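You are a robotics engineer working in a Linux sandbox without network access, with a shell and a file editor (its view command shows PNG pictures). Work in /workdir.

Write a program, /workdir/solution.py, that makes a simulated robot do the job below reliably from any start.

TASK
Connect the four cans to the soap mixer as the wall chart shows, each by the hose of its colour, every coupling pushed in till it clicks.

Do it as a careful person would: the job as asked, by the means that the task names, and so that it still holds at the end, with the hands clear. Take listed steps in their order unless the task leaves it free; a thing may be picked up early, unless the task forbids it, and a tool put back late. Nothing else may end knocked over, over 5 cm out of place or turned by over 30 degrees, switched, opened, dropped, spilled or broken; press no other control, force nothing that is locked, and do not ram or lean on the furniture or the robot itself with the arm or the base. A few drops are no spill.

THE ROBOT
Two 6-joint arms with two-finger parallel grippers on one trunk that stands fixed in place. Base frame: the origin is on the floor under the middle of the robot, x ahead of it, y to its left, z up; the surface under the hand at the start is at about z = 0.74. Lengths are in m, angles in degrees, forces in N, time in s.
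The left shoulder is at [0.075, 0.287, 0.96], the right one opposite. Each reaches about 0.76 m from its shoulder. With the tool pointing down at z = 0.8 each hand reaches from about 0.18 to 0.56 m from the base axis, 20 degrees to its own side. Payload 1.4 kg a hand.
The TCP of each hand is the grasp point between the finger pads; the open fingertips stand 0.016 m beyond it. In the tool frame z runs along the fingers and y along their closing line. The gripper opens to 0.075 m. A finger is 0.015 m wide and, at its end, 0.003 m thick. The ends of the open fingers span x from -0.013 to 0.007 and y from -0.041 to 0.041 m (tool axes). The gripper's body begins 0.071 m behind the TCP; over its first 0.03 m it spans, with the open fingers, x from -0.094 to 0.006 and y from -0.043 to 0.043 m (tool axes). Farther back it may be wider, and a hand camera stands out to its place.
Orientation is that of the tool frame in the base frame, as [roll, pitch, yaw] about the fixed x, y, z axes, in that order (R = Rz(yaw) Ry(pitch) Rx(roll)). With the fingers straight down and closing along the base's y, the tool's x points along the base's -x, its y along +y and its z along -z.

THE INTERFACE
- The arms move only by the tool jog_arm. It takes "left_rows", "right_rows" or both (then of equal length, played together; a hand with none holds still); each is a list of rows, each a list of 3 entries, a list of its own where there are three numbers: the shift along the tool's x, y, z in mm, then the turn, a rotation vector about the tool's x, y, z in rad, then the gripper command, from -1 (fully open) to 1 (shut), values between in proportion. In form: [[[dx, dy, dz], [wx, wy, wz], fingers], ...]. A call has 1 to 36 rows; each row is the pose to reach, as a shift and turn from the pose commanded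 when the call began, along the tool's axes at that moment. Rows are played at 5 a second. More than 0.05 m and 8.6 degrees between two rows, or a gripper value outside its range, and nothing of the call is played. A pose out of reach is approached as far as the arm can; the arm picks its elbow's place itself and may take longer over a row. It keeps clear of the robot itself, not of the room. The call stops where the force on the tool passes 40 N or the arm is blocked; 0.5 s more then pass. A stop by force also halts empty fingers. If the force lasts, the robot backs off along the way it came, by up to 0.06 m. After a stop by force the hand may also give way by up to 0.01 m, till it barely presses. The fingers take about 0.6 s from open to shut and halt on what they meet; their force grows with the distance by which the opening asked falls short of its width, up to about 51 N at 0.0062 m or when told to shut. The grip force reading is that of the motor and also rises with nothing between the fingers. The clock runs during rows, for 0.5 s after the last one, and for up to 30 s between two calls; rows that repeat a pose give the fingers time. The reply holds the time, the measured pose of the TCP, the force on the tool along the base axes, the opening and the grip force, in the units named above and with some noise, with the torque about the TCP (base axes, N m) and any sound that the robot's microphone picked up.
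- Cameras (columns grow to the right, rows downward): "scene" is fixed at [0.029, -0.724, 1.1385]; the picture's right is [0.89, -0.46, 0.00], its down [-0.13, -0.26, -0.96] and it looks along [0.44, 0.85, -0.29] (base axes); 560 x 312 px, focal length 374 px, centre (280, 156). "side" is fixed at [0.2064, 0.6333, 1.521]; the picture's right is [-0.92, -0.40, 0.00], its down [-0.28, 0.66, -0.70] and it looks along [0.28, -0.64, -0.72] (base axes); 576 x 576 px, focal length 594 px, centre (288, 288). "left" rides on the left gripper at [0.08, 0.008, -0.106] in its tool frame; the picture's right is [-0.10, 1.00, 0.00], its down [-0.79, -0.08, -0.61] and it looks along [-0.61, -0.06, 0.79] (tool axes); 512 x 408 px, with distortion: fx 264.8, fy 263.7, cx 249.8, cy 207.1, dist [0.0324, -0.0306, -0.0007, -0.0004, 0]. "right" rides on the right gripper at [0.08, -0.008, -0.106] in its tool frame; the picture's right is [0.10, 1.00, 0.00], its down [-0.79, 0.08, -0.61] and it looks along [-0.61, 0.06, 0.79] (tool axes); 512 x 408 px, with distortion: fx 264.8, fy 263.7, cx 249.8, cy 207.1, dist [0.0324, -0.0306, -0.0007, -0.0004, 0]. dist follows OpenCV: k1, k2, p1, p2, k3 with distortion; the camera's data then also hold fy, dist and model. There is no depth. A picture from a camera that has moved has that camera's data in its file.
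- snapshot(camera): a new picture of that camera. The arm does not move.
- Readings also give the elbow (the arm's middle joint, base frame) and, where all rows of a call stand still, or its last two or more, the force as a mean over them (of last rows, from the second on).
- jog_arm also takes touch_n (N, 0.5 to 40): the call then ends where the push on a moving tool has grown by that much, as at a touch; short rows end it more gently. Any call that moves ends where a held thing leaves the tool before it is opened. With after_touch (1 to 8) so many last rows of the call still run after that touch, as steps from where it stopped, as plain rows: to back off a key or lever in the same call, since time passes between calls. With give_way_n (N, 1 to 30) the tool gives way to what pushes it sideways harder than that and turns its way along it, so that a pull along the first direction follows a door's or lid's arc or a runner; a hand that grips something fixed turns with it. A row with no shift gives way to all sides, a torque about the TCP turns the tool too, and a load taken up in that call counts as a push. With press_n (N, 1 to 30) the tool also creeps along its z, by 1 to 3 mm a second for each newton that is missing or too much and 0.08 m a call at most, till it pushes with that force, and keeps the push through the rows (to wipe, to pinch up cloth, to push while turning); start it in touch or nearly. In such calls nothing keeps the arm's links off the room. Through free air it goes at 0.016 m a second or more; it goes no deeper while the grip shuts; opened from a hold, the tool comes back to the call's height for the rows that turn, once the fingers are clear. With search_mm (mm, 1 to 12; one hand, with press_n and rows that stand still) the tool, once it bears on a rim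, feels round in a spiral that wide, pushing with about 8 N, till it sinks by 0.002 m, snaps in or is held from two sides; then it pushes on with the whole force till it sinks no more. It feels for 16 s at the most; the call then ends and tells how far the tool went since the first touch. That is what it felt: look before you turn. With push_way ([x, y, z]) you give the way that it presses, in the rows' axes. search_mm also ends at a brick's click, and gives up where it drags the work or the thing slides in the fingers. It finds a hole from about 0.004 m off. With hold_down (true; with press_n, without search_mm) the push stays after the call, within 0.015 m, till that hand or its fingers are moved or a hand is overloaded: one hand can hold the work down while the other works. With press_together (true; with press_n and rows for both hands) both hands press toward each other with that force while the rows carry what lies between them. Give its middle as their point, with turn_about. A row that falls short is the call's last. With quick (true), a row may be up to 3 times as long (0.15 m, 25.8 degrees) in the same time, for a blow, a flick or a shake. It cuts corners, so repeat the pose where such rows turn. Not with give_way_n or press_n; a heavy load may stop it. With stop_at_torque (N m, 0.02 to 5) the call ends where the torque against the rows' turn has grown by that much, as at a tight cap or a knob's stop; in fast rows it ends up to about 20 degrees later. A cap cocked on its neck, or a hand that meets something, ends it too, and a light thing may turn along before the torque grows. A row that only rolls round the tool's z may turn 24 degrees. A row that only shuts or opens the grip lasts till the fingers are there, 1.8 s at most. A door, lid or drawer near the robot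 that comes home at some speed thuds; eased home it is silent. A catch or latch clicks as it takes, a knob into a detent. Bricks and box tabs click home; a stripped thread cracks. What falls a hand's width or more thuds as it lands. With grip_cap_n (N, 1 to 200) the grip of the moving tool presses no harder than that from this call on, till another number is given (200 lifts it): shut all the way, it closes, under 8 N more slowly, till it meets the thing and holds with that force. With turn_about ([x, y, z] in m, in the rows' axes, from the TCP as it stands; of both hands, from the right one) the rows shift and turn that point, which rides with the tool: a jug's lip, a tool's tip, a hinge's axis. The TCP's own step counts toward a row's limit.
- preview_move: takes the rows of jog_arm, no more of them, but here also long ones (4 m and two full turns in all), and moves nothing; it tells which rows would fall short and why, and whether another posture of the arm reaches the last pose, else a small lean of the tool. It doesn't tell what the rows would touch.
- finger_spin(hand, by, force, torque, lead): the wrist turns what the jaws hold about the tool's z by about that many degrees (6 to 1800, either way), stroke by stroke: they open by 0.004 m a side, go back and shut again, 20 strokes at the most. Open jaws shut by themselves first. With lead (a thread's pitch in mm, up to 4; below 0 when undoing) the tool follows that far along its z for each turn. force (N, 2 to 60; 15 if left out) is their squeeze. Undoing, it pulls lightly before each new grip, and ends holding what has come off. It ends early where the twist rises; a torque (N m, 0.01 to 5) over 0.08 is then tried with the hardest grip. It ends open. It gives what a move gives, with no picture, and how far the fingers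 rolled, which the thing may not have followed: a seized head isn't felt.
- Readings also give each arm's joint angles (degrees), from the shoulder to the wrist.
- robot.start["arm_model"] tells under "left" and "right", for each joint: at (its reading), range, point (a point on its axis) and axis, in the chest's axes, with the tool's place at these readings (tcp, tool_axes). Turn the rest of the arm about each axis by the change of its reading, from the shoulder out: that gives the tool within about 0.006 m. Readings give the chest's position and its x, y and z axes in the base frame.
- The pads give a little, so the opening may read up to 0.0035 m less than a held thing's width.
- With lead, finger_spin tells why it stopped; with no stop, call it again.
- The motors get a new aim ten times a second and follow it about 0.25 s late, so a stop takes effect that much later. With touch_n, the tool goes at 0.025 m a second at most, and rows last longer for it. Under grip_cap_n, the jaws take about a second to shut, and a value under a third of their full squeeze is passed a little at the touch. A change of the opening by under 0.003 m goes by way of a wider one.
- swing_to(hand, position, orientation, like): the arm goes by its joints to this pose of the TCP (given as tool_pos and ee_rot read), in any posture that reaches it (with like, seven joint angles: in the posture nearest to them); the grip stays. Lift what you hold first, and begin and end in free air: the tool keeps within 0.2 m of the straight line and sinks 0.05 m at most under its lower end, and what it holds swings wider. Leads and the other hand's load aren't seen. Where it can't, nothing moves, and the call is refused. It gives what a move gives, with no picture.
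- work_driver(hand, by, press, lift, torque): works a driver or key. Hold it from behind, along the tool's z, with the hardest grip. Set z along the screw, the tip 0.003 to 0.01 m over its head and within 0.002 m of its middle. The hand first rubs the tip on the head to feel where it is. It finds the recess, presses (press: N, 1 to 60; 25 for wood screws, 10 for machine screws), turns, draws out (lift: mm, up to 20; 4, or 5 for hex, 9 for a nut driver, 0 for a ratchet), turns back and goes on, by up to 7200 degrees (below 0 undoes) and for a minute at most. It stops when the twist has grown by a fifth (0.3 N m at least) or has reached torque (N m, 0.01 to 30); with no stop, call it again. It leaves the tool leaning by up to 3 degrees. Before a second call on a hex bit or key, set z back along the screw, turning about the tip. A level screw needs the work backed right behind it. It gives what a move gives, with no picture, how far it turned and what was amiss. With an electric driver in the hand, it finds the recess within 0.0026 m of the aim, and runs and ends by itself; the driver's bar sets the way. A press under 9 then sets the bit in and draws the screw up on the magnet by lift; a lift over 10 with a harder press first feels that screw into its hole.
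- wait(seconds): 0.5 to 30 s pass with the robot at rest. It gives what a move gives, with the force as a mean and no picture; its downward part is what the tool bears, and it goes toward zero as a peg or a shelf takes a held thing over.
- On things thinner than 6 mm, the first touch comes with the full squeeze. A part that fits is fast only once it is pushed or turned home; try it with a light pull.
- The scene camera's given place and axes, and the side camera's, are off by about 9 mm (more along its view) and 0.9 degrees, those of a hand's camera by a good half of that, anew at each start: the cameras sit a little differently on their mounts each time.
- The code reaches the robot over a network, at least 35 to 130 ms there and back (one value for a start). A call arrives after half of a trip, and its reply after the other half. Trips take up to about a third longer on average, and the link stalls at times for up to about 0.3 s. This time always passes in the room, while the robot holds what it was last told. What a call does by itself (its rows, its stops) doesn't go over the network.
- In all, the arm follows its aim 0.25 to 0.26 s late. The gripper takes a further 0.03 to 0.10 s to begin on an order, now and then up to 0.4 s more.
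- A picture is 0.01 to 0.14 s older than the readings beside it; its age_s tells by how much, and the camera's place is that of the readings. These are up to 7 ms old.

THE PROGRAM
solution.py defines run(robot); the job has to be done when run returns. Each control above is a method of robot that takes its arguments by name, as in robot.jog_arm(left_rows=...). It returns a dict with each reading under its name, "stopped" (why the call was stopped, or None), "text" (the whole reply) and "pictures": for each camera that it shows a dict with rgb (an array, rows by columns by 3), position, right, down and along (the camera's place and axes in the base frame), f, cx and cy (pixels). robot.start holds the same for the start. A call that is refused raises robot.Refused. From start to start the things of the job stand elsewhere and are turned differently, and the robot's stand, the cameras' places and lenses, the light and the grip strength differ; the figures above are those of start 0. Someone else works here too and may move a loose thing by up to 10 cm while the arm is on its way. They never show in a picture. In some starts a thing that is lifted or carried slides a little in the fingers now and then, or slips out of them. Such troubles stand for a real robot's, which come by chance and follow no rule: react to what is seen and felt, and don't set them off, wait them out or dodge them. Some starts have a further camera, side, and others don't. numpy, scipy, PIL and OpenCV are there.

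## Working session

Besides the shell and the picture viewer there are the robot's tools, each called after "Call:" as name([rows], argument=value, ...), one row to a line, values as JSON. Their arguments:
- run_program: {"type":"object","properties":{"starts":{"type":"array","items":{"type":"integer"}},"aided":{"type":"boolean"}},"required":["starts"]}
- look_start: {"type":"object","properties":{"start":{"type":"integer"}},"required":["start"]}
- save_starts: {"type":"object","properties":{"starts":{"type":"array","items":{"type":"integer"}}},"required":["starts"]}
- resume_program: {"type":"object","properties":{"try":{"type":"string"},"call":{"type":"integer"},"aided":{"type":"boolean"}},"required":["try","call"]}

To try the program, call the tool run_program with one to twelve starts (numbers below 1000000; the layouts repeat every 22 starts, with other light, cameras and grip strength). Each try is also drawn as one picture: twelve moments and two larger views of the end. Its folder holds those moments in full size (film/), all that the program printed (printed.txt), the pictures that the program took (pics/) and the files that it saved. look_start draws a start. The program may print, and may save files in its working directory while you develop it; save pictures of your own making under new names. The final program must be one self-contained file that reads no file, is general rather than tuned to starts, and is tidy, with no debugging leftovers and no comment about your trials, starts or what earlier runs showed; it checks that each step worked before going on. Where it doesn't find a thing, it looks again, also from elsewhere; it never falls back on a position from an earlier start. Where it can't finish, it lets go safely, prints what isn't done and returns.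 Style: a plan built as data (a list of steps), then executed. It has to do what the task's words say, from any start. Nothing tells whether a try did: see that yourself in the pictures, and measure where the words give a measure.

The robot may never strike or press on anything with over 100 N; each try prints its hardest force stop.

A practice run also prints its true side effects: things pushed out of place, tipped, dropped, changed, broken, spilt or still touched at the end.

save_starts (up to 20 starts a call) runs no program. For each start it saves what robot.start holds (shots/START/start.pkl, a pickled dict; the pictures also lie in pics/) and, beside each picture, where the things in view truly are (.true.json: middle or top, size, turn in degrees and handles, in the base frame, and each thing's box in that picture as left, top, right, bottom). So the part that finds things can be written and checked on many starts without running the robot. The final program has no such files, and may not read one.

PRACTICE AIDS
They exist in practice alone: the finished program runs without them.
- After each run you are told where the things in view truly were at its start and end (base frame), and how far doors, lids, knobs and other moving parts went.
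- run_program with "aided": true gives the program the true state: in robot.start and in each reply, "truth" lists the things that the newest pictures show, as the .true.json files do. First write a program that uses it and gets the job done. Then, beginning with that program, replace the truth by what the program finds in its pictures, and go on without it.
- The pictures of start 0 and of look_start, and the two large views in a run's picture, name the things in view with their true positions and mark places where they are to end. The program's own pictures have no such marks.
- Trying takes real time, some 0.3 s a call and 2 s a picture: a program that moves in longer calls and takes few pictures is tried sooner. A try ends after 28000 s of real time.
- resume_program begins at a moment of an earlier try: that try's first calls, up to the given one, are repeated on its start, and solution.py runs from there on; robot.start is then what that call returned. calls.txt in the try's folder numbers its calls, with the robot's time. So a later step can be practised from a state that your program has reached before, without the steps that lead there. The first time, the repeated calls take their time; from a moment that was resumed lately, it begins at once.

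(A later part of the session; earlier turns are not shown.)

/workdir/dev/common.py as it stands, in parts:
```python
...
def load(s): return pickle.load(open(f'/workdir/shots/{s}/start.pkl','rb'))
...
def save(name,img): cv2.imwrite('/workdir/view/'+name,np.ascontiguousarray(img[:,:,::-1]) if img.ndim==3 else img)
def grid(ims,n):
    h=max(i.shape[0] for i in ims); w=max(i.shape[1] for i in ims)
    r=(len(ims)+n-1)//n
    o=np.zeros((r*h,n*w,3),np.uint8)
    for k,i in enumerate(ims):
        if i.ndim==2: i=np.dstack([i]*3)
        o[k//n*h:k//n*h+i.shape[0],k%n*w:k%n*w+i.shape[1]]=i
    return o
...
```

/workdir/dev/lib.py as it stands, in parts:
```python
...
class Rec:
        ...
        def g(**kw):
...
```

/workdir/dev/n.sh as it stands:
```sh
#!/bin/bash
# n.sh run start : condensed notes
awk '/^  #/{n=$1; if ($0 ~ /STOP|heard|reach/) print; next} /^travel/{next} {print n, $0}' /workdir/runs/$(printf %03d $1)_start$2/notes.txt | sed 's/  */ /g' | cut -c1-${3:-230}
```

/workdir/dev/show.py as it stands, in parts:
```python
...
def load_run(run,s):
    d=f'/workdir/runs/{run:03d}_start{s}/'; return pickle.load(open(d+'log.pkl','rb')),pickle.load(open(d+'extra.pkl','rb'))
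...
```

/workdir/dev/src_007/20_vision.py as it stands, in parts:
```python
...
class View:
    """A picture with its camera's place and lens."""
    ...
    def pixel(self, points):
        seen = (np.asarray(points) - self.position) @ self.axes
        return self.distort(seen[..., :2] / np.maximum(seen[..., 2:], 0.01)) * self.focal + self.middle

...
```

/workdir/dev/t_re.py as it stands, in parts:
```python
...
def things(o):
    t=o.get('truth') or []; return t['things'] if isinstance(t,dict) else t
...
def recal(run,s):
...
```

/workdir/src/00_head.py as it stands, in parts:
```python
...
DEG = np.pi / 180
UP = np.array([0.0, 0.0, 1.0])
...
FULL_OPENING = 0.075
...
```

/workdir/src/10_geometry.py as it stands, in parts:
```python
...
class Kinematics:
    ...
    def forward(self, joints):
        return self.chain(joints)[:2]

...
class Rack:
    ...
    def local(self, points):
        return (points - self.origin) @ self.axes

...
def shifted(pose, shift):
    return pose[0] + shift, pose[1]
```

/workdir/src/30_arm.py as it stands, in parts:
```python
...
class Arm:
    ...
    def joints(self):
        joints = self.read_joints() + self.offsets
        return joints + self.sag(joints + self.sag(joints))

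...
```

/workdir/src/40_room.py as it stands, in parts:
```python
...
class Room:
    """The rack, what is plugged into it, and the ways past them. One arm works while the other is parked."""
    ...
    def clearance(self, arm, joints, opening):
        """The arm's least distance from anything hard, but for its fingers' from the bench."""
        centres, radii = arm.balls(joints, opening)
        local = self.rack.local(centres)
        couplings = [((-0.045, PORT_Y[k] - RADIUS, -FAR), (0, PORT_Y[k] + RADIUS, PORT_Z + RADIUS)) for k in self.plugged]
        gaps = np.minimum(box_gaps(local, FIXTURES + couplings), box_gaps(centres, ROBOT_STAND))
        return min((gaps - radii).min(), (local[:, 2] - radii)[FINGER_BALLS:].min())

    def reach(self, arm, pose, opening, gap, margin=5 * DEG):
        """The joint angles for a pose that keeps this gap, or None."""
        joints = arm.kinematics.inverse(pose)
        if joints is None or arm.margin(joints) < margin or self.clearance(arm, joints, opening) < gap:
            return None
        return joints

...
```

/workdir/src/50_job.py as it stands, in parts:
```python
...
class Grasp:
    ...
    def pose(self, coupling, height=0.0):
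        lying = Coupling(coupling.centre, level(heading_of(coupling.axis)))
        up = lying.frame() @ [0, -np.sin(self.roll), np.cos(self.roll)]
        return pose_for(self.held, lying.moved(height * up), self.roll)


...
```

```bash
cd /workdir/dev && cat > g.sh <<'E'
#!/bin/bash
# g.sh run starts... : events only
r=$1; shift
for s in "$@"; do echo "== $s"; /workdir/dev/n.sh $r $s 170 | grep -E "TROUBLE|STOP|pop|FAILED|DRAW|Traceback|thud" | sed -E 's/\{.heard.: (.*)\}/\1/; s/ t [0-9.]+//' | head -${N:-12}; done
E
chmod +x g.sh; ./g.sh 12 0 1 3
```

```text
== 0
#96 DRAW [-0.054 -0.14 0.011] [-0.125 -0.104 0.01 ]
 #418 l 2 [-8.4 -0.4 2.2] [0.5255, -0.1772, 0.7909] F [-9.0, 6.7, 3.4] w 0.0164 STOP stopped in row 2 (left hand): the force on the tool passed its limit at 40 N 
 #429 l 2 [-9. -0.5 3.1] [0.5258, -0.1762, 0.7904] F [-10.4, 6.2, 5.1] w 0.0164 STOP stopped in row 2 (left hand): the force on the tool passed its limit at 40 N 
#431 TROUBLE the coupling did not click
 #432 l 8 [ 49.1 1.3 -57.4] [0.4409, -0.1754, 0.7792] F [5.0, -6.2, -4.4] w 0.0164 'pop', 'stops so far': '2, the hardest at 40 N'
== 1
#262 TROUBLE the blue coupling sits askew in the fingers
 #390 l 4 [-0. 0. -0.] [0.2823, 0.0715, 0.7575] F [0.7, -1.3, 3.6] w 0.0294 STOP stopped in row 1 (left hand): the force on the tool passed its limit at 40 N (the
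#508 TROUBLE the red coupling sits askew in the fingers
== 3
#164 TROUBLE the green coupling has turned in the fingers
#168 FAILED the left arm finds no free way
#248 TROUBLE a place is out of the right arm's reach
 #249 r 8 [ 47.9 0.7 -59.7] [0.374, 0.3174, 0.801] F [-0.2, 4.2, -4.2] w 0.0166 'pop'
#252 FAILED the right arm finds no free way
#387 TROUBLE the red coupling sits askew in the fingers
 #447 l 5 [ 1.3 0.6 18.6] [0.271, 0.2233, 0.7613] F [1.3, 0.3, 5.2] w 0.0302 STOP stopped in row 5 (left hand): the force on the tool passed its limit at 41 N (th
#447 TROUBLE the left hand met something
 #462 l 4 [ 0. -0. -0.] [0.2662, 0.2239, 0.7561] F [-0.7, 1.7, 19.6] w 0.0235 STOP stopped in row 1 (left hand): the force on the tool passed its limit at 41 N (t
 #584 l 3 [ 27.9 -19.7 8.2] [0.3874, 0.3659, 0.8134] F [-2.3, 1.8, 6.2] w 0.0269 STOP stopped in row 2 (left hand): the force on the tool passed its limit at 47 N
#584 TROUBLE the left hand met something
 #587 l 10 [ -4.4 -19.1 20.2] [0.3829, 0.3365, 0.8366] F [-5.1, -0.2, 13.2] w 0.0293 STOP stopped in row 3 (left hand): the force on the tool passed its limit at 
```

```bash
cd /workdir/dev && cat > r.sh <<'E'
#!/bin/bash
# r.sh run start from to [all]
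awk -v a=$3 -v b=$4 -v all=$5 '/^  #/{n=substr($1,2)+0; if (n>=a && n<=b && (all || $0 ~ /STOP|heard|reach/)) print; next} /^travel/{if(!all) next} n>=a && n<=b {print n, $0}' /workdir/runs/$(printf %03d $1)_start$2/notes.txt | sed -E "s/  */ /g; s/\[ /[/g; s/ \]/]/g; s/'stops so far[^}]*//; s/stopped in row.*limit at//; s/ t [0-9.]+//" | cut -c1-170
E
chmod +x r.sh; ./r.sh 12 0 398 432; echo; ./r.sh 12 3 222 252
```

```text
398 P 6 aim [-6.3 1.1 1.6] at [1. 3.6 5.2] true [0. 1. 2.] 5 
399 P 6 aim [1. 1.1 1.6] at [4.5 2. 2.7] true [3. 0. -0.] 4 
400 P 6 aim [4.5 1.1 1.6] at [7.7 2.3 2.9] true [6. 0. -0.] 4 
401 P 6 aim [7.7 1.1 1.6] at [9.6 2.1 2.5] true [7. -1. -0.] 4 
402 P 6 aim [9.6 1.1 1.6] at [10.2 2.3 2.2] true [8. -1. -0.] 4 
403 P 3 aim [10.2 12.5 5.2] at [9.3 3.6 4.] true [7. 1. -0.] 4 
404 P 3 aim [10.2 -11.5 4.4] at [10.1 0.3 0.4] true [9. -1. 0.] 5 
405 P 5 aim [12.7 2. 2.2] at [12.3 2.6 1.5] true [9. -1. 0.] 5 
406 P 10 aim [15.3 2. 2.2] at [14.9 3.5 1.2] true [10. 0. 0.] 5 
 #407 l 2 [-12.8 -0.7 4.4] [0.5293, -0.1774, 0.7897] F [-12.7, -3.8, 6.5] w 0.0164 {'heard': 'snap'}
407 P 14 aim [17.9 2. 2.2] at [18.7 4.4 2.3] true [13. 0. 0.] 5 CLICK
408 P 0 aim [16.7 2. 2.2] at [13.6 1.1 0.4] true [13. 0. 0.] 5 CLICK
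409 P -5 aim [13.6 2. 2.2] at [9.4 -2.4 1.] true [13. 0. 1.] 6 CLICK
410 P 0 aim [9.4 -2.4 1.] at [10.4 -2. 1.2] true [13. -1. 1.] 6 
411 P 3 aim [10.2 12.5 3.6] at [12.4 4.4 4.2] true [11. 3. 1.] 6 
412 P 3 aim [10.2 -11.5 2.8] at [12.7 0.6 0.7] true [12. 0. 1.] 6 
413 P 5 aim [15.6 2.5 2.5] at [15.5 3.3 2.2] true [12. 0. 0.] 5 
414 P 10 aim [18.5 2.5 2.5] at [17.8 4.4 1.8] true [13. 0. 0.] 5 
415 P 14 aim [20.8 2.5 2.5] at [19.4 5.5 1.7] true [13. 1. -0.] 4 
416 P 17 aim [21.4 2.5 2.5] at [20.3 6.3 1.9] true [13. 1. -0.] 4 
417 P 20 aim [22.3 2.5 2.5] at [21.5 6.9 2.1] true [13. 1. -0.] 4 
 #418 l 2 [-8.4 -0.4 2.2] [0.5255, -0.1772, 0.7909] F [-9.0, 6.7, 3.4] w 0.0164 STOP  40 N (the readings are from after the stop) {}
418 P 23 aim [22.5 2.5 2.5] at [15.1 2.5 0.9] true [13. 1. 0.] 3 
419 P 26 aim [16.1 2.5 2.5] at [22.6 7.8 3.3] true [13. 1. -0.] 4 
420 P 0 aim [20.6 2.5 2.5] at [15.4 3.1 -0.7] true [13. 0. 1.] 6 
421 P 3 aim [10.2 12.5 2.] at [13.5 5.3 4.5] true [11. 2. 1.] 6 
422 P 3 aim [10.2 -11.5 1.2] at [14.7 3. 0.4] true [13. 0. 1.] 6 
423 P 5 aim [17.1 4.1 2.4] at [17.3 5.4 1.6] true [13. 1. 1.] 6 
424 P 10 aim [20.3 4.1 2.4] at [19.4 6.5 1.2] true [13. 1. 0.] 5 
425 P 14 aim [22.4 4.1 2.4] at [20.9 7.5 1.5] true [13. 1. -0.] 4 
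426 P 17 aim [22.9 4.1 2.4] at [21.5 8. 2.2] true [13. 1. -0.] 4 
427 P 20 aim [23.5 4.1 2.4] at [22.6 8.3 2.2] true [13. 1. -0.] 4 
428 P 23 aim [23.6 4.1 2.4] at [23.8 9.1 2.4] true [13. 1. -0.] 4 
 #429 l 2 [-9. -0.5 3.1] [0.5258, -0.1762, 0.7904] F [-10.4, 6.2, 5.1] w 0.0164 STOP  40 N (the readings are from after the stop) {}
429 P 26 aim [24.8 4.1 2.4] at [15.4 3.4 0.6] true [13. 2. 0.] 3 
430 P 0 aim [13.4 4.1 2.4] at [14.1 3.1 0.9] true [13. 1. 1.] 7 
431 P -2 aim [2.1 3.1 0.9] at [9.5 0.1 2.5] true [12. 1. 1.] 8 
431 TROUBLE the coupling did not click
 #432 l 8 [49.1 1.3 -57.4] [0.4409, -0.1754, 0.7792] F [5.0, -6.2, -4.4] w 0.0164 {'heard': 'pop', }

223 hover err [-0.1 0.4 1.2] dh -1.0 pitch 0.9/0 q 0.85
227 gripped 0.0163 off plan [-1.501 -1.115 0.381]
231 mouth [0. 2.768 -0.65]
234 kept err [0.7 -1.4 -1.1] dh -5.9 pitch 3.0/3
234 disc 0.48 [(10.5, 52)]
234 in hand err [0.8 -0.4 -1.] dh -6.7 pitch 3.8/3 tip change [-0.007 0.8 -0.093]
237 P 6 aim [-5.4 2.8 -1.1] at [2.6 -1.2 1.] true [2. 2. -0.] 4 
238 P 6 aim [2.6 2.8 -1.1] at [7.8 -1.3 0.5] true [6. 2. -0.] 4 
239 P 6 aim [7.8 2.8 -1.1] at [10.4 -2.2 -0.1] true [8. 2. -0.] 4 
240 P 6 aim [10.4 2.8 -1.1] at [11.5 -2.1 -0.7] true [8. 2. -0.] 4 
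241 P 3 aim [11.5 14.8 2.6] at [12.1 3.5 -1.8] true [9. 3. -0.] 6 
242 P 3 aim [11.5 -9.2 1.8] at [8.8 -2.3 2.] true [8. -1. 0.] 5 
243 P 5 aim [13.4 0.6 0.1] at [12.1 -1.8 -1.2] true [9. 1. -0.] 4 
244 P 10 aim [15.1 0.6 0.1] at [15.8 -3.7 -1.4] true [10. 1. 0.] 5 
 #245 r 2 [-13.6 0.2 7.1] [0.4672, 0.3101, 0.8149] F [-24.6, -13.8, 9.4] w 0.0163 {'heard': 'snap'}
245 P 14 aim [18.8 0.6 0.1] at [20.3 -4.9 -1.4] true [13. 1. 0.] 5 CLICK
246 P 0 aim [18.3 0.6 0.1] at [13.7 0.3 -2.3] true [13. 1. 0.] 5 CLICK
247 P -5 aim [13.7 0.6 0.1] at [7.5 4.5 -0.9] true [13. 1. 1.] 6 CLICK
248 P 0 aim [7.5 4.5 -0.9] at [8.3 3.5 -0.5] true [13. 1. 1.] 6 
248 TROUBLE a place is out of the right arm's reach
 #249 r 8 [47.9 0.7 -59.7] [0.374, 0.3174, 0.801] F [-0.2, 4.2, -4.2] w 0.0166 {'heard': 'pop'}
252 FAILED the right arm finds no free way
252 STEP plug the yellow hose into the mixer
```

```bash
cd /workdir/dev && ./r.sh 12 3 432 465 | grep -v " P "; echo; ./r.sh 12 3 520 590 | grep -v " P "; ./r.sh 12 1 380 392
```

```text
438 located err [2.6 -0.4 -0.] dh -0.0 pitch -0.2/0 q 0.98
438 GRASP red left tilt 0 way 1 roll 0 [-0.224 0.234 0.011] 96
443 hover err [1. -0.1 -1.8] dh -0.5 pitch -0.2/0 q 0.97
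445 hover err [0.3 0. -1.9] dh -0.9 pitch -0.2/0 q 0.94
 #447 l 5 [1.3 0.6 18.6] [0.271, 0.2233, 0.7613] F [1.3, 0.3, 5.2] w 0.0302 STOP  41 N (the readings are from after the stop) {}
447 TROUBLE the left hand met something
451 located err [1.5 0.6 0.6] dh -0.3 pitch 1.0/0 q 0.93
451 GRASP red left tilt 0 way 1 roll 0 [-0.224 0.233 0.011] 96
456 hover err [0.9 0.6 -1.6] dh -0.9 pitch -0.2/0 q 0.98
458 hover err [0.9 0.7 -1.8] dh -1.0 pitch -0.3/0 q 0.92
 #462 l 4 [0. -0. -0.] [0.2662, 0.2239, 0.7561] F [-0.7, 1.7, 19.6] w 0.0235 STOP  41 N (the readings are from after the stop) {}
462 gripped 0.0235 off plan [0.16 -5.231 -2.307]
463 LAY [-0.16 0.22 0.009] 90

521 hover err [2.8 -5.9 -1.3] dh -1.1 pitch 2.3/0 q 0.88
525 gripped 0.0163 off plan [-2.134 5.278 -0.084]
529 mouth [-0. 0.944 -0.385]
532 kept err [-6.7 -1.7 -2.2] dh -0.8 pitch 2.2/1
532 disc 0.46 [(13.5, 42)]
532 in hand err [-6.7 -0.9 -1.7] dh -0.8 pitch 2.9/1 tip change [-0.003 0.8 0.86]
 #558 r 2 [-11.2 -0.2 3.4] [0.4728, -0.32, 0.8163] F [-10.0, 0.3, -4.8] w 0.0166 {'heard': 'snap', }
563 STEP plug the yellow hose into its can
578 located err [5.4 2.2 -7.6] dh -0.2 pitch -0.1/0 q 0.95
578 GRASP yellow left tilt 45 way 1 roll 0 [-0.09 0.363 0.003] 46
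583 hover err [2.1 -8.2 -4.3] dh -1.2 pitch 1.5/0 q 0.77
 #584 l 3 [27.9 -19.7 8.2] [0.3874, 0.3659, 0.8134] F [-2.3, 1.8, 6.2] w 0.0269 STOP  47 N (the readings are from after the stop) {}
584 TROUBLE the left hand met something
586 located err [3. -3.2 -7.6] dh -0.9 pitch -0.8/0 q 1.00
586 GRASP yellow left tilt 45 way 1 roll 0 [-0.091 0.361 0.003] 49
 #587 l 10 [-4.4 -19.1 20.2] [0.3829, 0.3365, 0.8366] F [-5.1, -0.2, 13.2] w 0.0293 STOP  47 N (the readings are from after the stop) {}
587 TROUBLE the left arm was stopped on its way
589 located err [6.3 0.3 -6.8] dh -0.7 pitch -0.9/0 q 0.95
589 GRASP yellow left tilt 0 way 1 roll 0 [-0.092 0.366 0.004] 49
 #590 l 4 [-29.2 -26.7 28.2] [0.377, 0.343, 0.8337] F [1.9, 0.4, 0.4] w 0.0326 STOP  44 N (the readings are from after the stop) {}
590 TROUBLE the left arm was stopped on its way
380 hover err [-1.2 -0.7 7.6] dh -1.3 pitch -8.3/0 q 0.90
382 hover err [-2.2 0.4 6.7] dh -1.5 pitch -8.1/0 q 0.97
385 gripped 0.0167 off plan [1.352 0.917 0.769]
386 LAY [-0.22 -0.08 0.009] -90
 #390 l 4 [-0. 0. -0.] [0.2823, 0.0715, 0.7575] F [0.7, -1.3, 3.6] w 0.0294 STOP  40 N (the readings are from after the stop) {}
```

```bash
cd /workdir/dev && cat > cans.py <<'E'
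from t_re import *
L,X=load_run(int(sys.argv[1]),int(sys.argv[2])); last={}
for i,(n,kw,o) in enumerate(L):
    for t in things(o):
        if 'can' in t['name'] or 'mixer' in t['name']:
            c=np.array(t['centre'])
            if t['name'] not in last: last[t['name']]=c
            elif np.linalg.norm(c-last[t['name']])>.0035: print(i,t['name'],c,t['yaw'],t['tilt']); last[t['name']]=c
E
python3 cans.py 12 3 | head; python3 cans.py 12 0 | head -5
cat > stat.py <<'E'
import sys,re,glob
# per plug attempt: one line
for f in sorted(glob.glob('/workdir/runs/%03d_start*/notes.txt'%int(sys.argv[1])),key=lambda f:int(f.split('start')[1].split('/')[0])):
    s=f.split('start')[1].split('/')[0]
    if sys.argv[2:] and s not in sys.argv[2:]: continue
    cur=None; n=0; g=''
    def flush():
        global cur
        if cur: print(s,re.sub(r' +',' ',cur['t']+' touch %d sweeps %d %s'%(cur['n6'],cur['n3'],cur['end'])))
        cur=None
    r1=lambda l:' '.join('%.1f'%float(x) for x in l.split())
    for l in open(f):
        m=re.match(r'  #(\d+)',l)
        if m: n=int(m[1])
        if l.startswith('GRASP'): g=l.split()[1][0]+l.split()[2][0].upper()
        if l.startswith('STEP'): flush(); st=l.split()[-1][0]
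        if l.startswith('mouth'): flush(); cur=dict(t='#%d %s%s mouth %s'%(n,g,st,r1(l.split('[')[1].split(']')[0])[4:]),n6=0,n3=0,end='')
        if not cur: continue
        if 'kept' in l: cur['t']+=' |kept p '+l.split('pitch ')[1].split()[0]
        if 'disc' in l: cur['t']+=l.rstrip().replace('disc','').replace(', ',',')
        if 'in hand' in l: cur['t']+=' p '+l.split('pitch ')[1].split('/')[0]+' dz '+r1(l.split('tip change')[1].strip(' []\n')).split()[2]
        if ' P 6' in l:
            cur['n6']+=1
            if 'true' in l: cur['end']='first '+l.split('true')[1].strip().replace('.','')
        if ' P 3' in l: cur['n3']+=1
        if 'CLICK' in l: cur['end']+=' CLICK@'+l.split()[1]; flush()
        if 'TROUBLE' in l: cur['end']+=' '+l.strip()[8:]; flush()
E
mv stat.py plugs.py; python3 plugs.py 12
```

```text
249 soap base can [0.462 0.311 0.823] -90.0 59
250 soap base can [0.472 0.312 0.802] -92.0 79
252 soap base can [0.476 0.311 0.802] -90.0 77
256 soap base can [0.483 0.307 0.8  ] -88.0 79
567 soap base can [0.481 0.312 0.797] -97.0 97
569 soap base can [0.485 0.312 0.796] -97.0 90
573 soap base can [0.479 0.311 0.797] -95.0 101
575 soap base can [0.487 0.31  0.796] -92.0 90
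579 soap base can [0.47  0.312 0.801] -108.0 109
580 soap base can [0.472 0.306 0.798] -105.0 105
469 colour can [ 0.589 -0.187  0.83 ] -90.0 0
0 #69 bLc mouth -1.1 -0.1 |kept p 1.7/2 0.48 [(6.0,25),(14.0,42)] p 3.5 dz 0.3 touch 5 sweeps 2 first [7 0 0] 0 CLICK@17
0 #124 bRm mouth 1.3 -0.9 |kept p 2.1/1 0.47 [(5.5,36),(10.5,38)] p 2.3 dz 0.2 touch 2 sweeps 18 first [ 0 3 -3] 0 CLICK@17
0 #192 gRc mouth -0.8 0.9 |kept p 2.1/3 0.48 [(14.5,47)] p 4.5 dz 0.8 touch 5 sweeps 2 first [7 0 0] 0 CLICK@17
0 #231 gRm mouth -1.5 -0.1 |kept p 2.0/1 0.47 [(6.5,31),(14.5,32)] p 3.3 dz -0.6 touch 5 sweeps 2 first [7 0 0] 0 CLICK@17
0 #289 yLc mouth 1.7 -0.3 |kept p 2.2/1 0.50 [(7.5,20),(13.0,35)] p 2.7 dz -0.5 touch 5 sweeps 2 first [6 0 0] 0 CLICK@20
0 #350 yLm mouth -1.6 -0.1 |kept p 2.2/1 0.48 [(5.5,17),(8.5,16),(14.0,19)] p 2.5 dz -0.6 touch 5 sweeps 2 first [ 7 -1 0] 1 CLICK@14
0 #391 rLc mouth 0.5 2.0 |kept p 3.8/4 0.47 [(11.5,56)] p 4.4 dz -0.5 touch 5 sweeps 2 first [ 8 -1 -0] 4 CLICK@14
0 #453 rRc mouth 4.2 -0.2 |kept p 2.1/1 0.49 [(5.5,44),(9.0,59)] p 1.4 dz -0.8 touch 4 sweeps 2 first [ 4 3 -0] 2 CLICK@17
0 #496 rRm mouth -1.8 -0.7 |kept p 2.0/2 0.49 [(6.5,22),(14.5,28)] p 3.5 dz -0.9 touch 4 sweeps 2 first [7 0 0] 0 CLICK@17
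1 #56 gLc mouth -2.8 2.7 |kept p 5.8/5 0.40 [(5.5,16),(16.0,29)] p 7.1 dz -0.4 touch 2 sweeps 2 first [-0 -3 -1] 3 CLICK@14
1 #221 gLm mouth -1.7 0.7 |kept p 1.9/1 0.42 [(7.0,16),(16.0,23)] p 4.2 dz 0.4 touch 2 sweeps 2 first [-0 -2 0] -2 CLICK@26
1 #259 bLc mouth 0.9 -0.9 |kept p 6.2/7 0.45 [(6.0,12),(11.0,9),(21.0,48)] p 10.4 dz 0.4 touch 0 sweeps 0 the blue coupling sits askew in the fingers
1 #282 bLc mouth 0.8 -0.8 |kept p 2.1/1 0.49 [(7.0,18),(14.5,37)] p 3.2 dz -0.3 touch 3 sweeps 2 first [4 0 0] 0 CLICK@17
1 #317 bLm mouth 0.3 1.0 |kept p 1.9/1 0.43 [(7.0,11),(9.5,11),(16.5,12)] p 4.4 dz -0.5 touch 2 sweeps 2 first [ 1 -2 2] -1 CLICK@17
1 #352 yLc mouth -0.4 -1.6 |kept p 2.3/2 0.45 [(5.5,9),(7.0,9),(16.5,24)] p 4.9 dz 0.4 touch 5 sweeps 2 first [ 7 0 -0] -1 CLICK@17
1 #406 yLm mouth -0.5 -0.2 |kept p 2.0/1 0.49 [(8.5,13),(16.0,16)] p 3.8 dz 0.7 touch 4 sweeps 2 first [ 5 0 -0] -1 CLICK@17
1 #448 rLc mouth -0.1 1.9 |kept p 2.1/3 0.46 [(15.5,17)] p 4.8 dz -0.1 touch 3 sweeps 2 first [3 0 0] 0 CLICK@14
1 #505 rRm mouth -2.2 1.0 |kept p 5.9/6 0.42 [(6.5,22),(13.5,29)] p 7.5 dz 0.6 touch 0 sweeps 0 the red coupling sits askew in the fingers
1 #531 rLm mouth -2.3 -0.5 |kept p 2.1/1 0.42 [(9.5,30)] p 2.8 dz 0.1 touch 2 sweeps 2 first [-0 -3 -0] -1 CLICK@17
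2 #68 bLc mouth -1.6 0.6 |kept p 2.1/3 0.47 [(7.0,31),(12.0,38)] p 3.1 dz -0.4 touch 4 sweeps 2 first [ 7 -1 -1] 1 CLICK@14
2 #106 bRm mouth 1.2 -0.8 |kept p 2.1/1 0.47 [(12.5,28)] p 3.2 dz 0.3 touch 2 sweeps 3 first [0 3 1] 0 CLICK@20
2 #144 gRc mouth -2.3 -0.8 |kept p 2.1/2 0.43 [(6.0,31),(14.0,50)] p 4.1 dz 0.5 touch 4 sweeps 2 first [ 8 -0 -0] -1 CLICK@23
2 #185 gRm mouth -2.0 -0.3 |kept p 2.0/1 0.38 [(6.0,20),(8.0,21),(14.5,30)] p 3.9 dz -1.0 touch 4 sweeps 2 first [ 7 -1 1] -1 CLICK@17
2 #225 yLc mouth -0.2 0.9 |kept p 2.2/3 0.51 [(7.0,27),(13.5,36)] p 4.3 dz 0.5 touch 2 sweeps 4 first [ 0 2 -2] 0 CLICK@17
2 #263 yLm mouth 1.3 1.1 |kept p 2.1/2 0.48 [(5.5,28),(13.5,27)] p 3.3 dz -0.3 touch 3 sweeps 2 first [ 3 -0 0] 1 CLICK@20
2 #303 rLc mouth 1.4 1.7 |kept p 6.0/8 0.46 [(13.5,30)] p 7.9 dz 0.6 touch 3 sweeps 2 first [ 3 -0 0] 5 CLICK@20
2 #344 rRm mouth -1.5 0.1 |kept p 4.1/3 0.47 [(7.5,20),(14.0,28)] p 5.8 dz 0.0 touch 4 sweeps 2 first [ 7 -1 0] 3 CLICK@17
3 #73 bRc mouth 0.2 0.4 |kept p 6.1/6 0.47 [(13.5,46)] p 7.3 dz 0.3 touch 5 sweeps 2 first [6 0 0] 3 CLICK@17
3 #115 bLm mouth 1.2 1.1 |kept p 2.2/1 0.46 [(8.0,18),(16.0,37)] p 3.9 dz -0.1 touch 5 sweeps 2 first [7 0 1] -1 CLICK@17
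3 #161 gLc mouth 0.0 0.0 |kept p 2.0/3 0.32 [(5.5,24),(14.5,65),(36.0,10)] touch 0 sweeps 0 the green coupling has turned in the fingers
3 #188 gRm mouth -1.1 0.2 |kept p 2.2/1 0.44 [(14.5,21)] p 3.5 dz -0.2 touch 5 sweeps 2 first [ 6 0 -0] -1 CLICK@20
3 #231 yRc mouth 2.8 -0.7 |kept p 3.0/3 0.48 [(10.5,52)] p 3.8 dz -0.1 touch 4 sweeps 2 first [ 8 2 -0] 4 CLICK@14
3 #345 yLm mouth 1.2 -0.1 |kept p 2.2/2 0.53 [(8.5,23),(15.5,25)] p 4.4 dz -0.1 touch 4 sweeps 2 first [ 7 0 -0] -1 CLICK@17
3 #384 rLc mouth 1.4 1.8 |kept p 6.0/6 0.47 [(8.0,18),(16.0,48)] p 8.4 dz 0.5 touch 0 sweeps 0 the red coupling sits askew in the fingers
3 #410 rRc mouth -0.9 -0.4 |kept p 2.0/0 0.49 [(10.0,47)] p 1.3 dz -0.4 touch 3 sweeps 2 first [2 0 0] 1 CLICK@20
3 #485 rRm mouth -0.2 0.2 |kept p 2.3/1 0.48 [(13.5,28)] p 3.6 dz 0.2 touch 4 sweeps 2 first [6 0 0] 0 CLICK@17
3 #529 gRc mouth 0.9 -0.4 |kept p 2.2/1 0.46 [(13.5,42)] p 2.9 dz 0.9 touch 2 sweeps 7 first [1 0 0] 0 CLICK@23
3 #613 yLc mouth 0.0 0.0 touch 0 sweeps 0 the left arm was stopped on its way
3 #696 yLc mouth 0.0 0.0 touch 0 sweeps 0 the left arm was stopped on its way
```

```bash
cd /workdir/dev && ./n.sh 12 1 | grep -E "STEP plug|GRASP|LAY|gripped" | sed -n '1,22p'; for s in 0 1 2 3; do ./n.sh 12 $s | grep -E "gripped" | awk '{printf "%s ", $3} END{print ""}'; done; ./r.sh 12 3 164 168 1; ./r.sh 12 3 251 252 1
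```

```text
#35 STEP plug the green hose into its can
#42 GRASP green left tilt 45 way 1 roll 8 [-0.049 -0.18 0.009] -84
#52 gripped 0.0165 off plan [-1.771 -0.791 0.705]
#73 STEP plug the green hose into the mixer
#79 GRASP green left tilt 0 way 1 roll 0 [-0.111 0.147 0.005] 95
#90 gripped 0.0165 off plan [ 0.226 3.95 -1.084]
#91 LAY [-0.16 0.1 0.009] 90
#100 GRASP green left tilt 0 way 1 roll 0 [-0.16 0.101 0.01 ] 90
#111 gripped 0.0165 off plan [ 0.181 -2.52 -0.141]
#112 LAY [-0.16 0.04 0.009] 90
#121 GRASP green left tilt 0 way 1 roll 0 [-0.154 0.052 0.009] 84
#132 gripped 0.0165 off plan [ 0.014 3.65 -0.663]
#133 LAY [-0.1 0.04 0.009] 90
#150 GRASP green left tilt 0 way -1 roll 0 [-0.103 0.048 0.008] 79
#161 gripped 0.0167 off plan [-1.254 4.885 -1.717]
#162 LAY [-0.1 -0.06 0.009] 60
#170 GRASP green left tilt 0 way 1 roll 0 [-0.119 -0.028 0.006] 52
#179 gripped 0.0165 off plan [ 1.245 4.065 -2.714]
#180 LAY [-0.14 -0.02 0.009] 30
#187 GRASP green left tilt 0 way 1 roll 0 [-0.145 -0.006 0.009] 49
#196 gripped 0.0165 off plan [ 1.016 5.962 -2.78 ]
#197 LAY [-0.12 -0.12 0.009] 60
0.0168 0.0164 0.0043 0.0164 0.0168 0.0164 0.0164 0.0168 0.0164 0.0168 0.0164 0.0164 0.0164 0.0164 
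0.0165 0.0165 0.0165 0.0165 0.0167 0.0165 0.0165 0.0165 0.0165 0.0165 0.0162 0.0165 0.0167 0.0165 0.0165 0.0165 0.0162 0.0165 
0.0166 0.0164 0.0164 0.0164 0.0164 0.0164 0.0164 0.0164 0.0164 
0.0166 0.0163 0.0166 0.0166 0.0166 0.0163 0.0168 0.0168 0.0168 0.0166 0.0166 0.0163 0.0163 0.0235 0.0163 0.0163 0.0166 0.0166 0.0166 
 #164 snapshot left
164 kept err [5.9 -0.9 2.2] dh 4.6 pitch 2.0/3
164 disc 0.32 [(5.5, 24), (14.5, 65), (36.0, 10)]
164 TROUBLE the green coupling has turned in the fingers
 #165 l 3 [13.3 -0.9 -18.8] [0.3743, -0.2917, 0.8033] F [2.6, -5.3, -5.2] w 0.0163 
 #166 l 5 [13.4 26.6 7.9] [0.3753, -0.2941, 0.7813] F [-2.1, 6.0, 5.1] w 0.0163 
 #167 l 4 [-0. -0. 0.] [0.3754, -0.2949, 0.7835] F [-0.5, 1.7, 2.0] w 0.0305 
 #168 l 6 [-20.9 -43.9 -11.8] [0.3753, -0.2946, 0.8271] F [1.7, -5.3, -2.6] w 0.0305 
168 travel left 4 gap -0.011 of 0.020 [-44. -13. 105. 69. 73. -41.]
168 FAILED the left arm finds no free way
168 STEP plug the green hose into the mixer
168 travel left 3 gap 0.025 of 0.020 [13. 2. 100. 78. 90. 13.]
 #251 r 4 [-0. 0. -0.] [0.3748, 0.3253, 0.7818] F [-3.9, -5.0, 4.2] w 0.0305 
 #252 r 6 [-25.6 38.3 -19.5] [0.3747, 0.3192, 0.8128] F [3.0, 8.9, -5.4] w 0.0305 
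252 travel right 4 gap -0.004 of 0.020 [-45. -10. 103. 69. 73. -42.]
252 FAILED the right arm finds no free way
252 STEP plug the yellow hose into the mixer
252 travel right 3 gap 0.020 of 0.020 [10. 3. 101. 76. 90. 10.]
```

```bash
cd /workdir/dev && python3 show.py 12 -n3 1: 79 100 121 150 170 187
```

```text
(no output)
```

View /workdir/view/a.png

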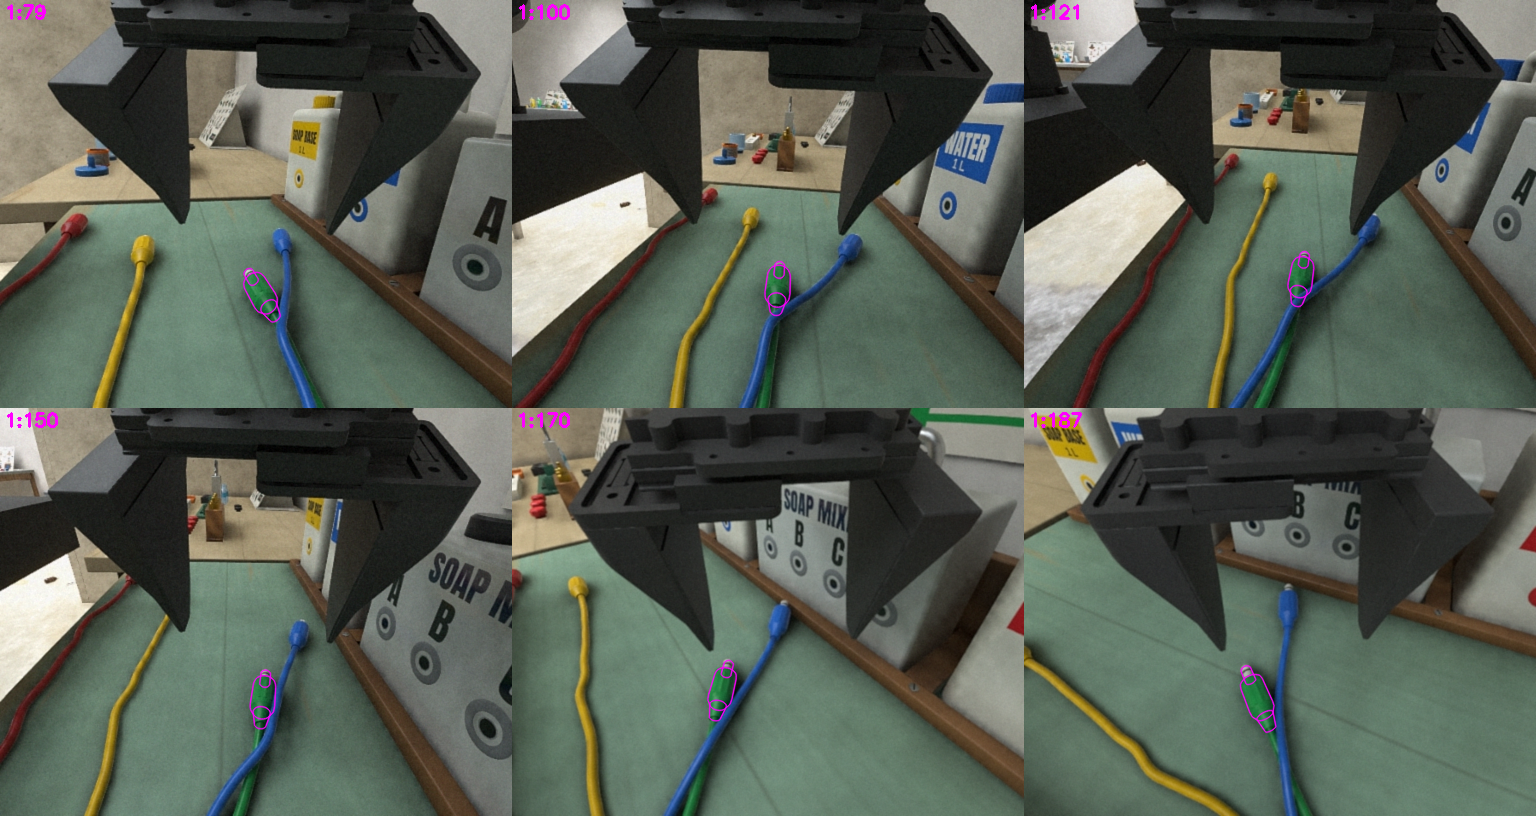

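```bash
cd /workdir/dev && ./r.sh 12 3 439 447 1 | grep "#"; ./r.sh 12 3 457 462 1 | grep "#"; echo; ./r.sh 12 1 188 196 1 | grep "#"; echo; ./r.sh 12 1 387 391 1 | grep "#"; echo;  ./r.sh 12 3 519 525 1 | grep "#"
```

```text
 #439 r 26 [373.9 -175.9 -392.6] [0.4388, -0.2978, 1.0115] F [5.3, -0.6, 1.8] w 0.0749 
 #440 r 14 [200.1 -63.4 -125.9] [0.2737, -0.4791, 1.0315] F [2.3, -2.9, 2.4] w 0.0749 
 #441 l 19 [62. -270.2 181.6] [0.2709, 0.2262, 0.8166] F [-0.1, 0.7, 2.9] w 0.0302 
 #442 l 2 [0.7 0.6 15.9] [0.272, 0.2269, 0.801] F [-0.3, 0.5, 1.8] w 0.0302 
 #443 snapshot left
 #444 l 3 [3.7 2.4 26.8] [0.2707, 0.2237, 0.7746] F [-0.1, 0.8, 2.6] w 0.0302 
 #445 snapshot left
 #446 l 2 [0.1 -0.3 2.7] [0.2707, 0.2242, 0.7711] F [-1.4, -0.4, 2.4] w 0.0302 
 #447 l 5 [1.3 0.6 18.6] [0.271, 0.2233, 0.7613] F [1.3, 0.3, 5.2] w 0.0302 STOP  41 N (the readings are from after the stop) {}
 #457 l 3 [2.1 2.7 28.1] [0.2716, 0.2253, 0.7745] F [-1.7, 0.0, 1.0] w 0.0302 {}
 #458 snapshot left
 #459 l 2 [1.2 0.4 2.4] [0.2713, 0.2246, 0.7721] F [0.7, 0.4, 2.1] w 0.0302 {}
 #460 l 5 [1.3 1.1 19.5] [0.2688, 0.2245, 0.7546] F [-0.8, 4.7, 27.9] w 0.0302 {}
 #461 l 2 [0.4 -2.5 2.2] [0.268, 0.2247, 0.7534] F [-0.8, 10.3, 32.1] w 0.0302 {}
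 #462 l 4 [0. -0. -0.] [0.2662, 0.2239, 0.7561] F [-0.7, 1.7, 19.6] w 0.0235 STOP  41 N (the readings are from after the stop) {}

 #188 l 5 [2.6 25.6 23.6] [0.3501, 0.1432, 0.8151] F [3.2, -2.3, -0.5] w 0.0305 
 #189 l 2 [1.2 -1.6 15.7] [0.351, 0.1412, 0.8008] F [-0.1, -0.1, 1.8] w 0.0305 
 #190 snapshot left
 #191 l 3 [0.2 0.6 26.6] [0.3495, 0.1423, 0.7739] F [-5.0, 1.0, 1.5] w 0.0305 
 #192 snapshot left
 #193 l 2 [0.1 -0. 1.6] [0.3486, 0.1417, 0.7717] F [4.4, -1.2, -2.2] w 0.0305 
 #194 l 5 [-1. -1. 19.] [0.3489, 0.1413, 0.7585] F [-2.1, 2.5, 12.8] w 0.0302 
 #195 l 3 [-1.1 0. 5.8] [0.3486, 0.1415, 0.7572] F [-1.4, 6.1, 25.3] w 0.03 
 #196 l 4 [-0. -0. -0.] [0.3533, 0.1377, 0.757] F [-0.1, 5.1, 24.6] w 0.0165 

 #387 l 4 [12.2 20.8 7.9] [0.2809, 0.0728, 0.814] F [2.6, -2.2, -1.6] w 0.0165 
 #388 l 4 [4.1 0.7 45.5] [0.2808, 0.0709, 0.7693] F [0.9, 0.3, 2.0] w 0.0165 
 #389 l 5 [3. 0.2 16.8] [0.2812, 0.0719, 0.7591] F [-1.8, 1.0, 24.1] w 0.0165 
 #390 l 4 [-0. 0. -0.] [0.2823, 0.0715, 0.7575] F [0.7, -1.3, 3.6] w 0.0294 STOP  40 N (the readings are from after the stop) {}
 #391 l 7 [-6. -0.4 -59.8] [0.2814, 0.0722, 0.8146] F [0.6, 0.9, -2.4] w 0.0305 {}

 #519 snapshot right
 #520 r 3 [17.1 -2. 17.1] [0.4006, -0.3741, 0.7778] F [-3.4, -0.9, 2.0] w 0.0302 {}
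 #521 snapshot right
 #522 r 2 [2.2 -0.1 -0.5] [0.4017, -0.3724, 0.7767] F [-3.9, -1.1, 2.8] w 0.0302 {}
 #523 r 5 [13.7 -1.9 13.7] [0.4025, -0.3735, 0.7597] F [-1.6, 0.3, 7.4] w 0.0302 {}
 #524 r 2 [2.7 0.6 0.8] [0.4022, -0.3741, 0.7591] F [-4.1, 3.3, 12.1] w 0.0302 {}
 #525 r 4 [-0. 0. -0.] [0.3981, -0.3742, 0.7579] F [-4.3, 2.9, 12.0] w 0.0163 {}
```

```bash
cd /workdir/dev && cat > t_route.py <<'E'
from t_re import *
L,X,r,rack,R=recal(12,3); room=Room(list(r.arms.values()),R)
r.readings.update(L[168][2]); a=r.arms['left']; a.opening=FULL_OPENING; s=a.joints(); g=np.radians([-44,-13,105,69,73,-41])
print(np.round(s/DEG))
for q in np.linspace(s,g,10): print(np.round(R.local(a.kinematics.forward(q)[0]),3),round(room.clearance(a,q,.075),3))
for up_,back in ((.05,.05),(.1,0),(0,.08),(.15,.05)):
    c=room.reach(a,shifted(a.pose(),up_*UP-back*R.inward),.075,0,DEG); print(c if c is None else [round(room.clearance(a,q,.075),3) for q in np.linspace(c,g,10)])
E
python3 t_route.py | sed 's/np.float64//g'
```

```text
[ 66.  65.  81. -36. 118.  76.]
[-0.11  -0.279  0.071] 0.046
[-0.011 -0.193  0.095] -0.007
[ 0.06  -0.083  0.122] -0.053
[0.096 0.04  0.149] -0.062
[0.096 0.163 0.177] -0.029
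[0.064 0.276 0.205] 0.003
[0.006 0.368 0.231] 0.033
[-0.07   0.434  0.255] 0.1
[-0.152  0.469  0.275] 0.139
[-0.231  0.475  0.291] 0.139
[(0.003), (0.042), (-0.013), (-0.037), (-0.011), (0.015), (0.044), (0.107), (0.14), (0.139)]
[(0.065), (0.007), (-0.022), (-0.003), (0.017), (0.037), (0.061), (0.117), (0.145), (0.139)]
None
[(0.057), (0.067), (0.013), (0.024), (0.038), (0.051), (0.075), (0.126), (0.146), (0.139)]
```

```bash
cd /workdir/dev && python3 - <<'E'
from common import *
st=load(8); P=st['pictures']; print(P.keys())
st2=load(30); print(st2['pictures'].keys())
ims=[P['scene']['rgb'],P['right']['rgb'][::-1,::-1]]+[s['pictures']['side']['rgb'] for s in (st,st2) if 'side' in s['pictures']][:1]
save('a.png',grid(ims,3))
E
```

```text
dict_keys(['scene', 'right', 'left', 'side'])
dict_keys(['scene', 'right', 'left', 'side'])
```

View /workdir/view/a.png

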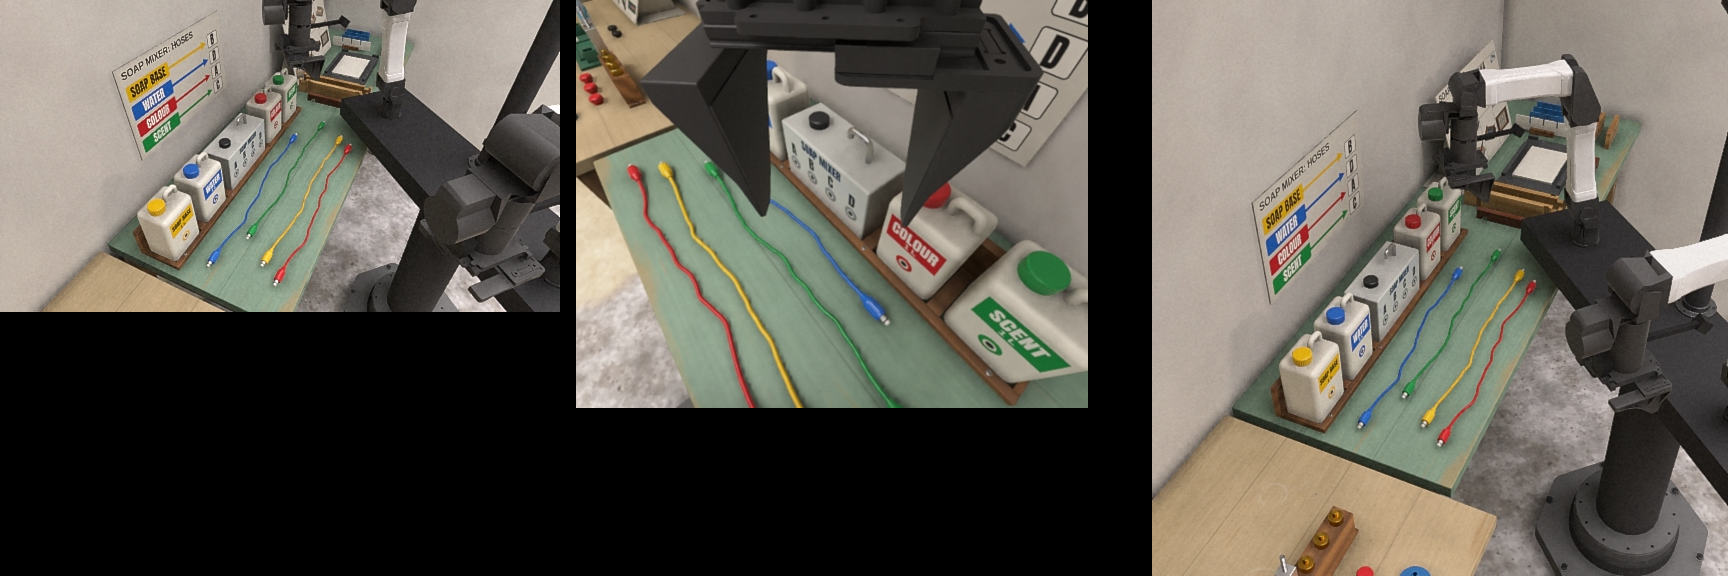

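```bash
cd /workdir/dev && python3 - <<'E'
from t_plan import *
ims=[]
for s,cam,(x0,y0,w,h),k in ((8,'side',(340,170,200,200),3),(30,'scene',(320,70,150,150),4),(0,'scene',(0,110,200,200),3)):
    v=View(load(s)['pictures'][cam]); im=up(np.uint8(255*(v.rgb/255)**.5),k)
    for z,col in ((.86,(255,0,255)),(.80,(0,255,255))):
        P=v.pixel(np.array([[.165,.44,z],[.165,-.44,z],[0,-.44,z]])); cv2.polylines(im,[np.int32((P+.5)*k)],False,col,1)
    print(v.position)
    ims.append(im[y0*k:(y0+h)*k,x0*k:(x0+w)*k])
save('a.png',grid(ims,3))
print(load(8)['arm_model']['right']['point'])
E
```

```text
[0.9414 1.0235 1.9855]
[0.5215 0.4551 1.6224]
[ 0.029  -0.724   1.1385]
[[0.06, -0.3, -0.0409], [0.0796, -0.3037, 0.0], [0.0796, -0.3037, 0.0], [0.1156, -0.3106, 0.2614], [0.3586, -0.3571, 0.3106], [0.3976, -0.3646, 0.2367], [0.359, -0.3571, 0.2013]]
```

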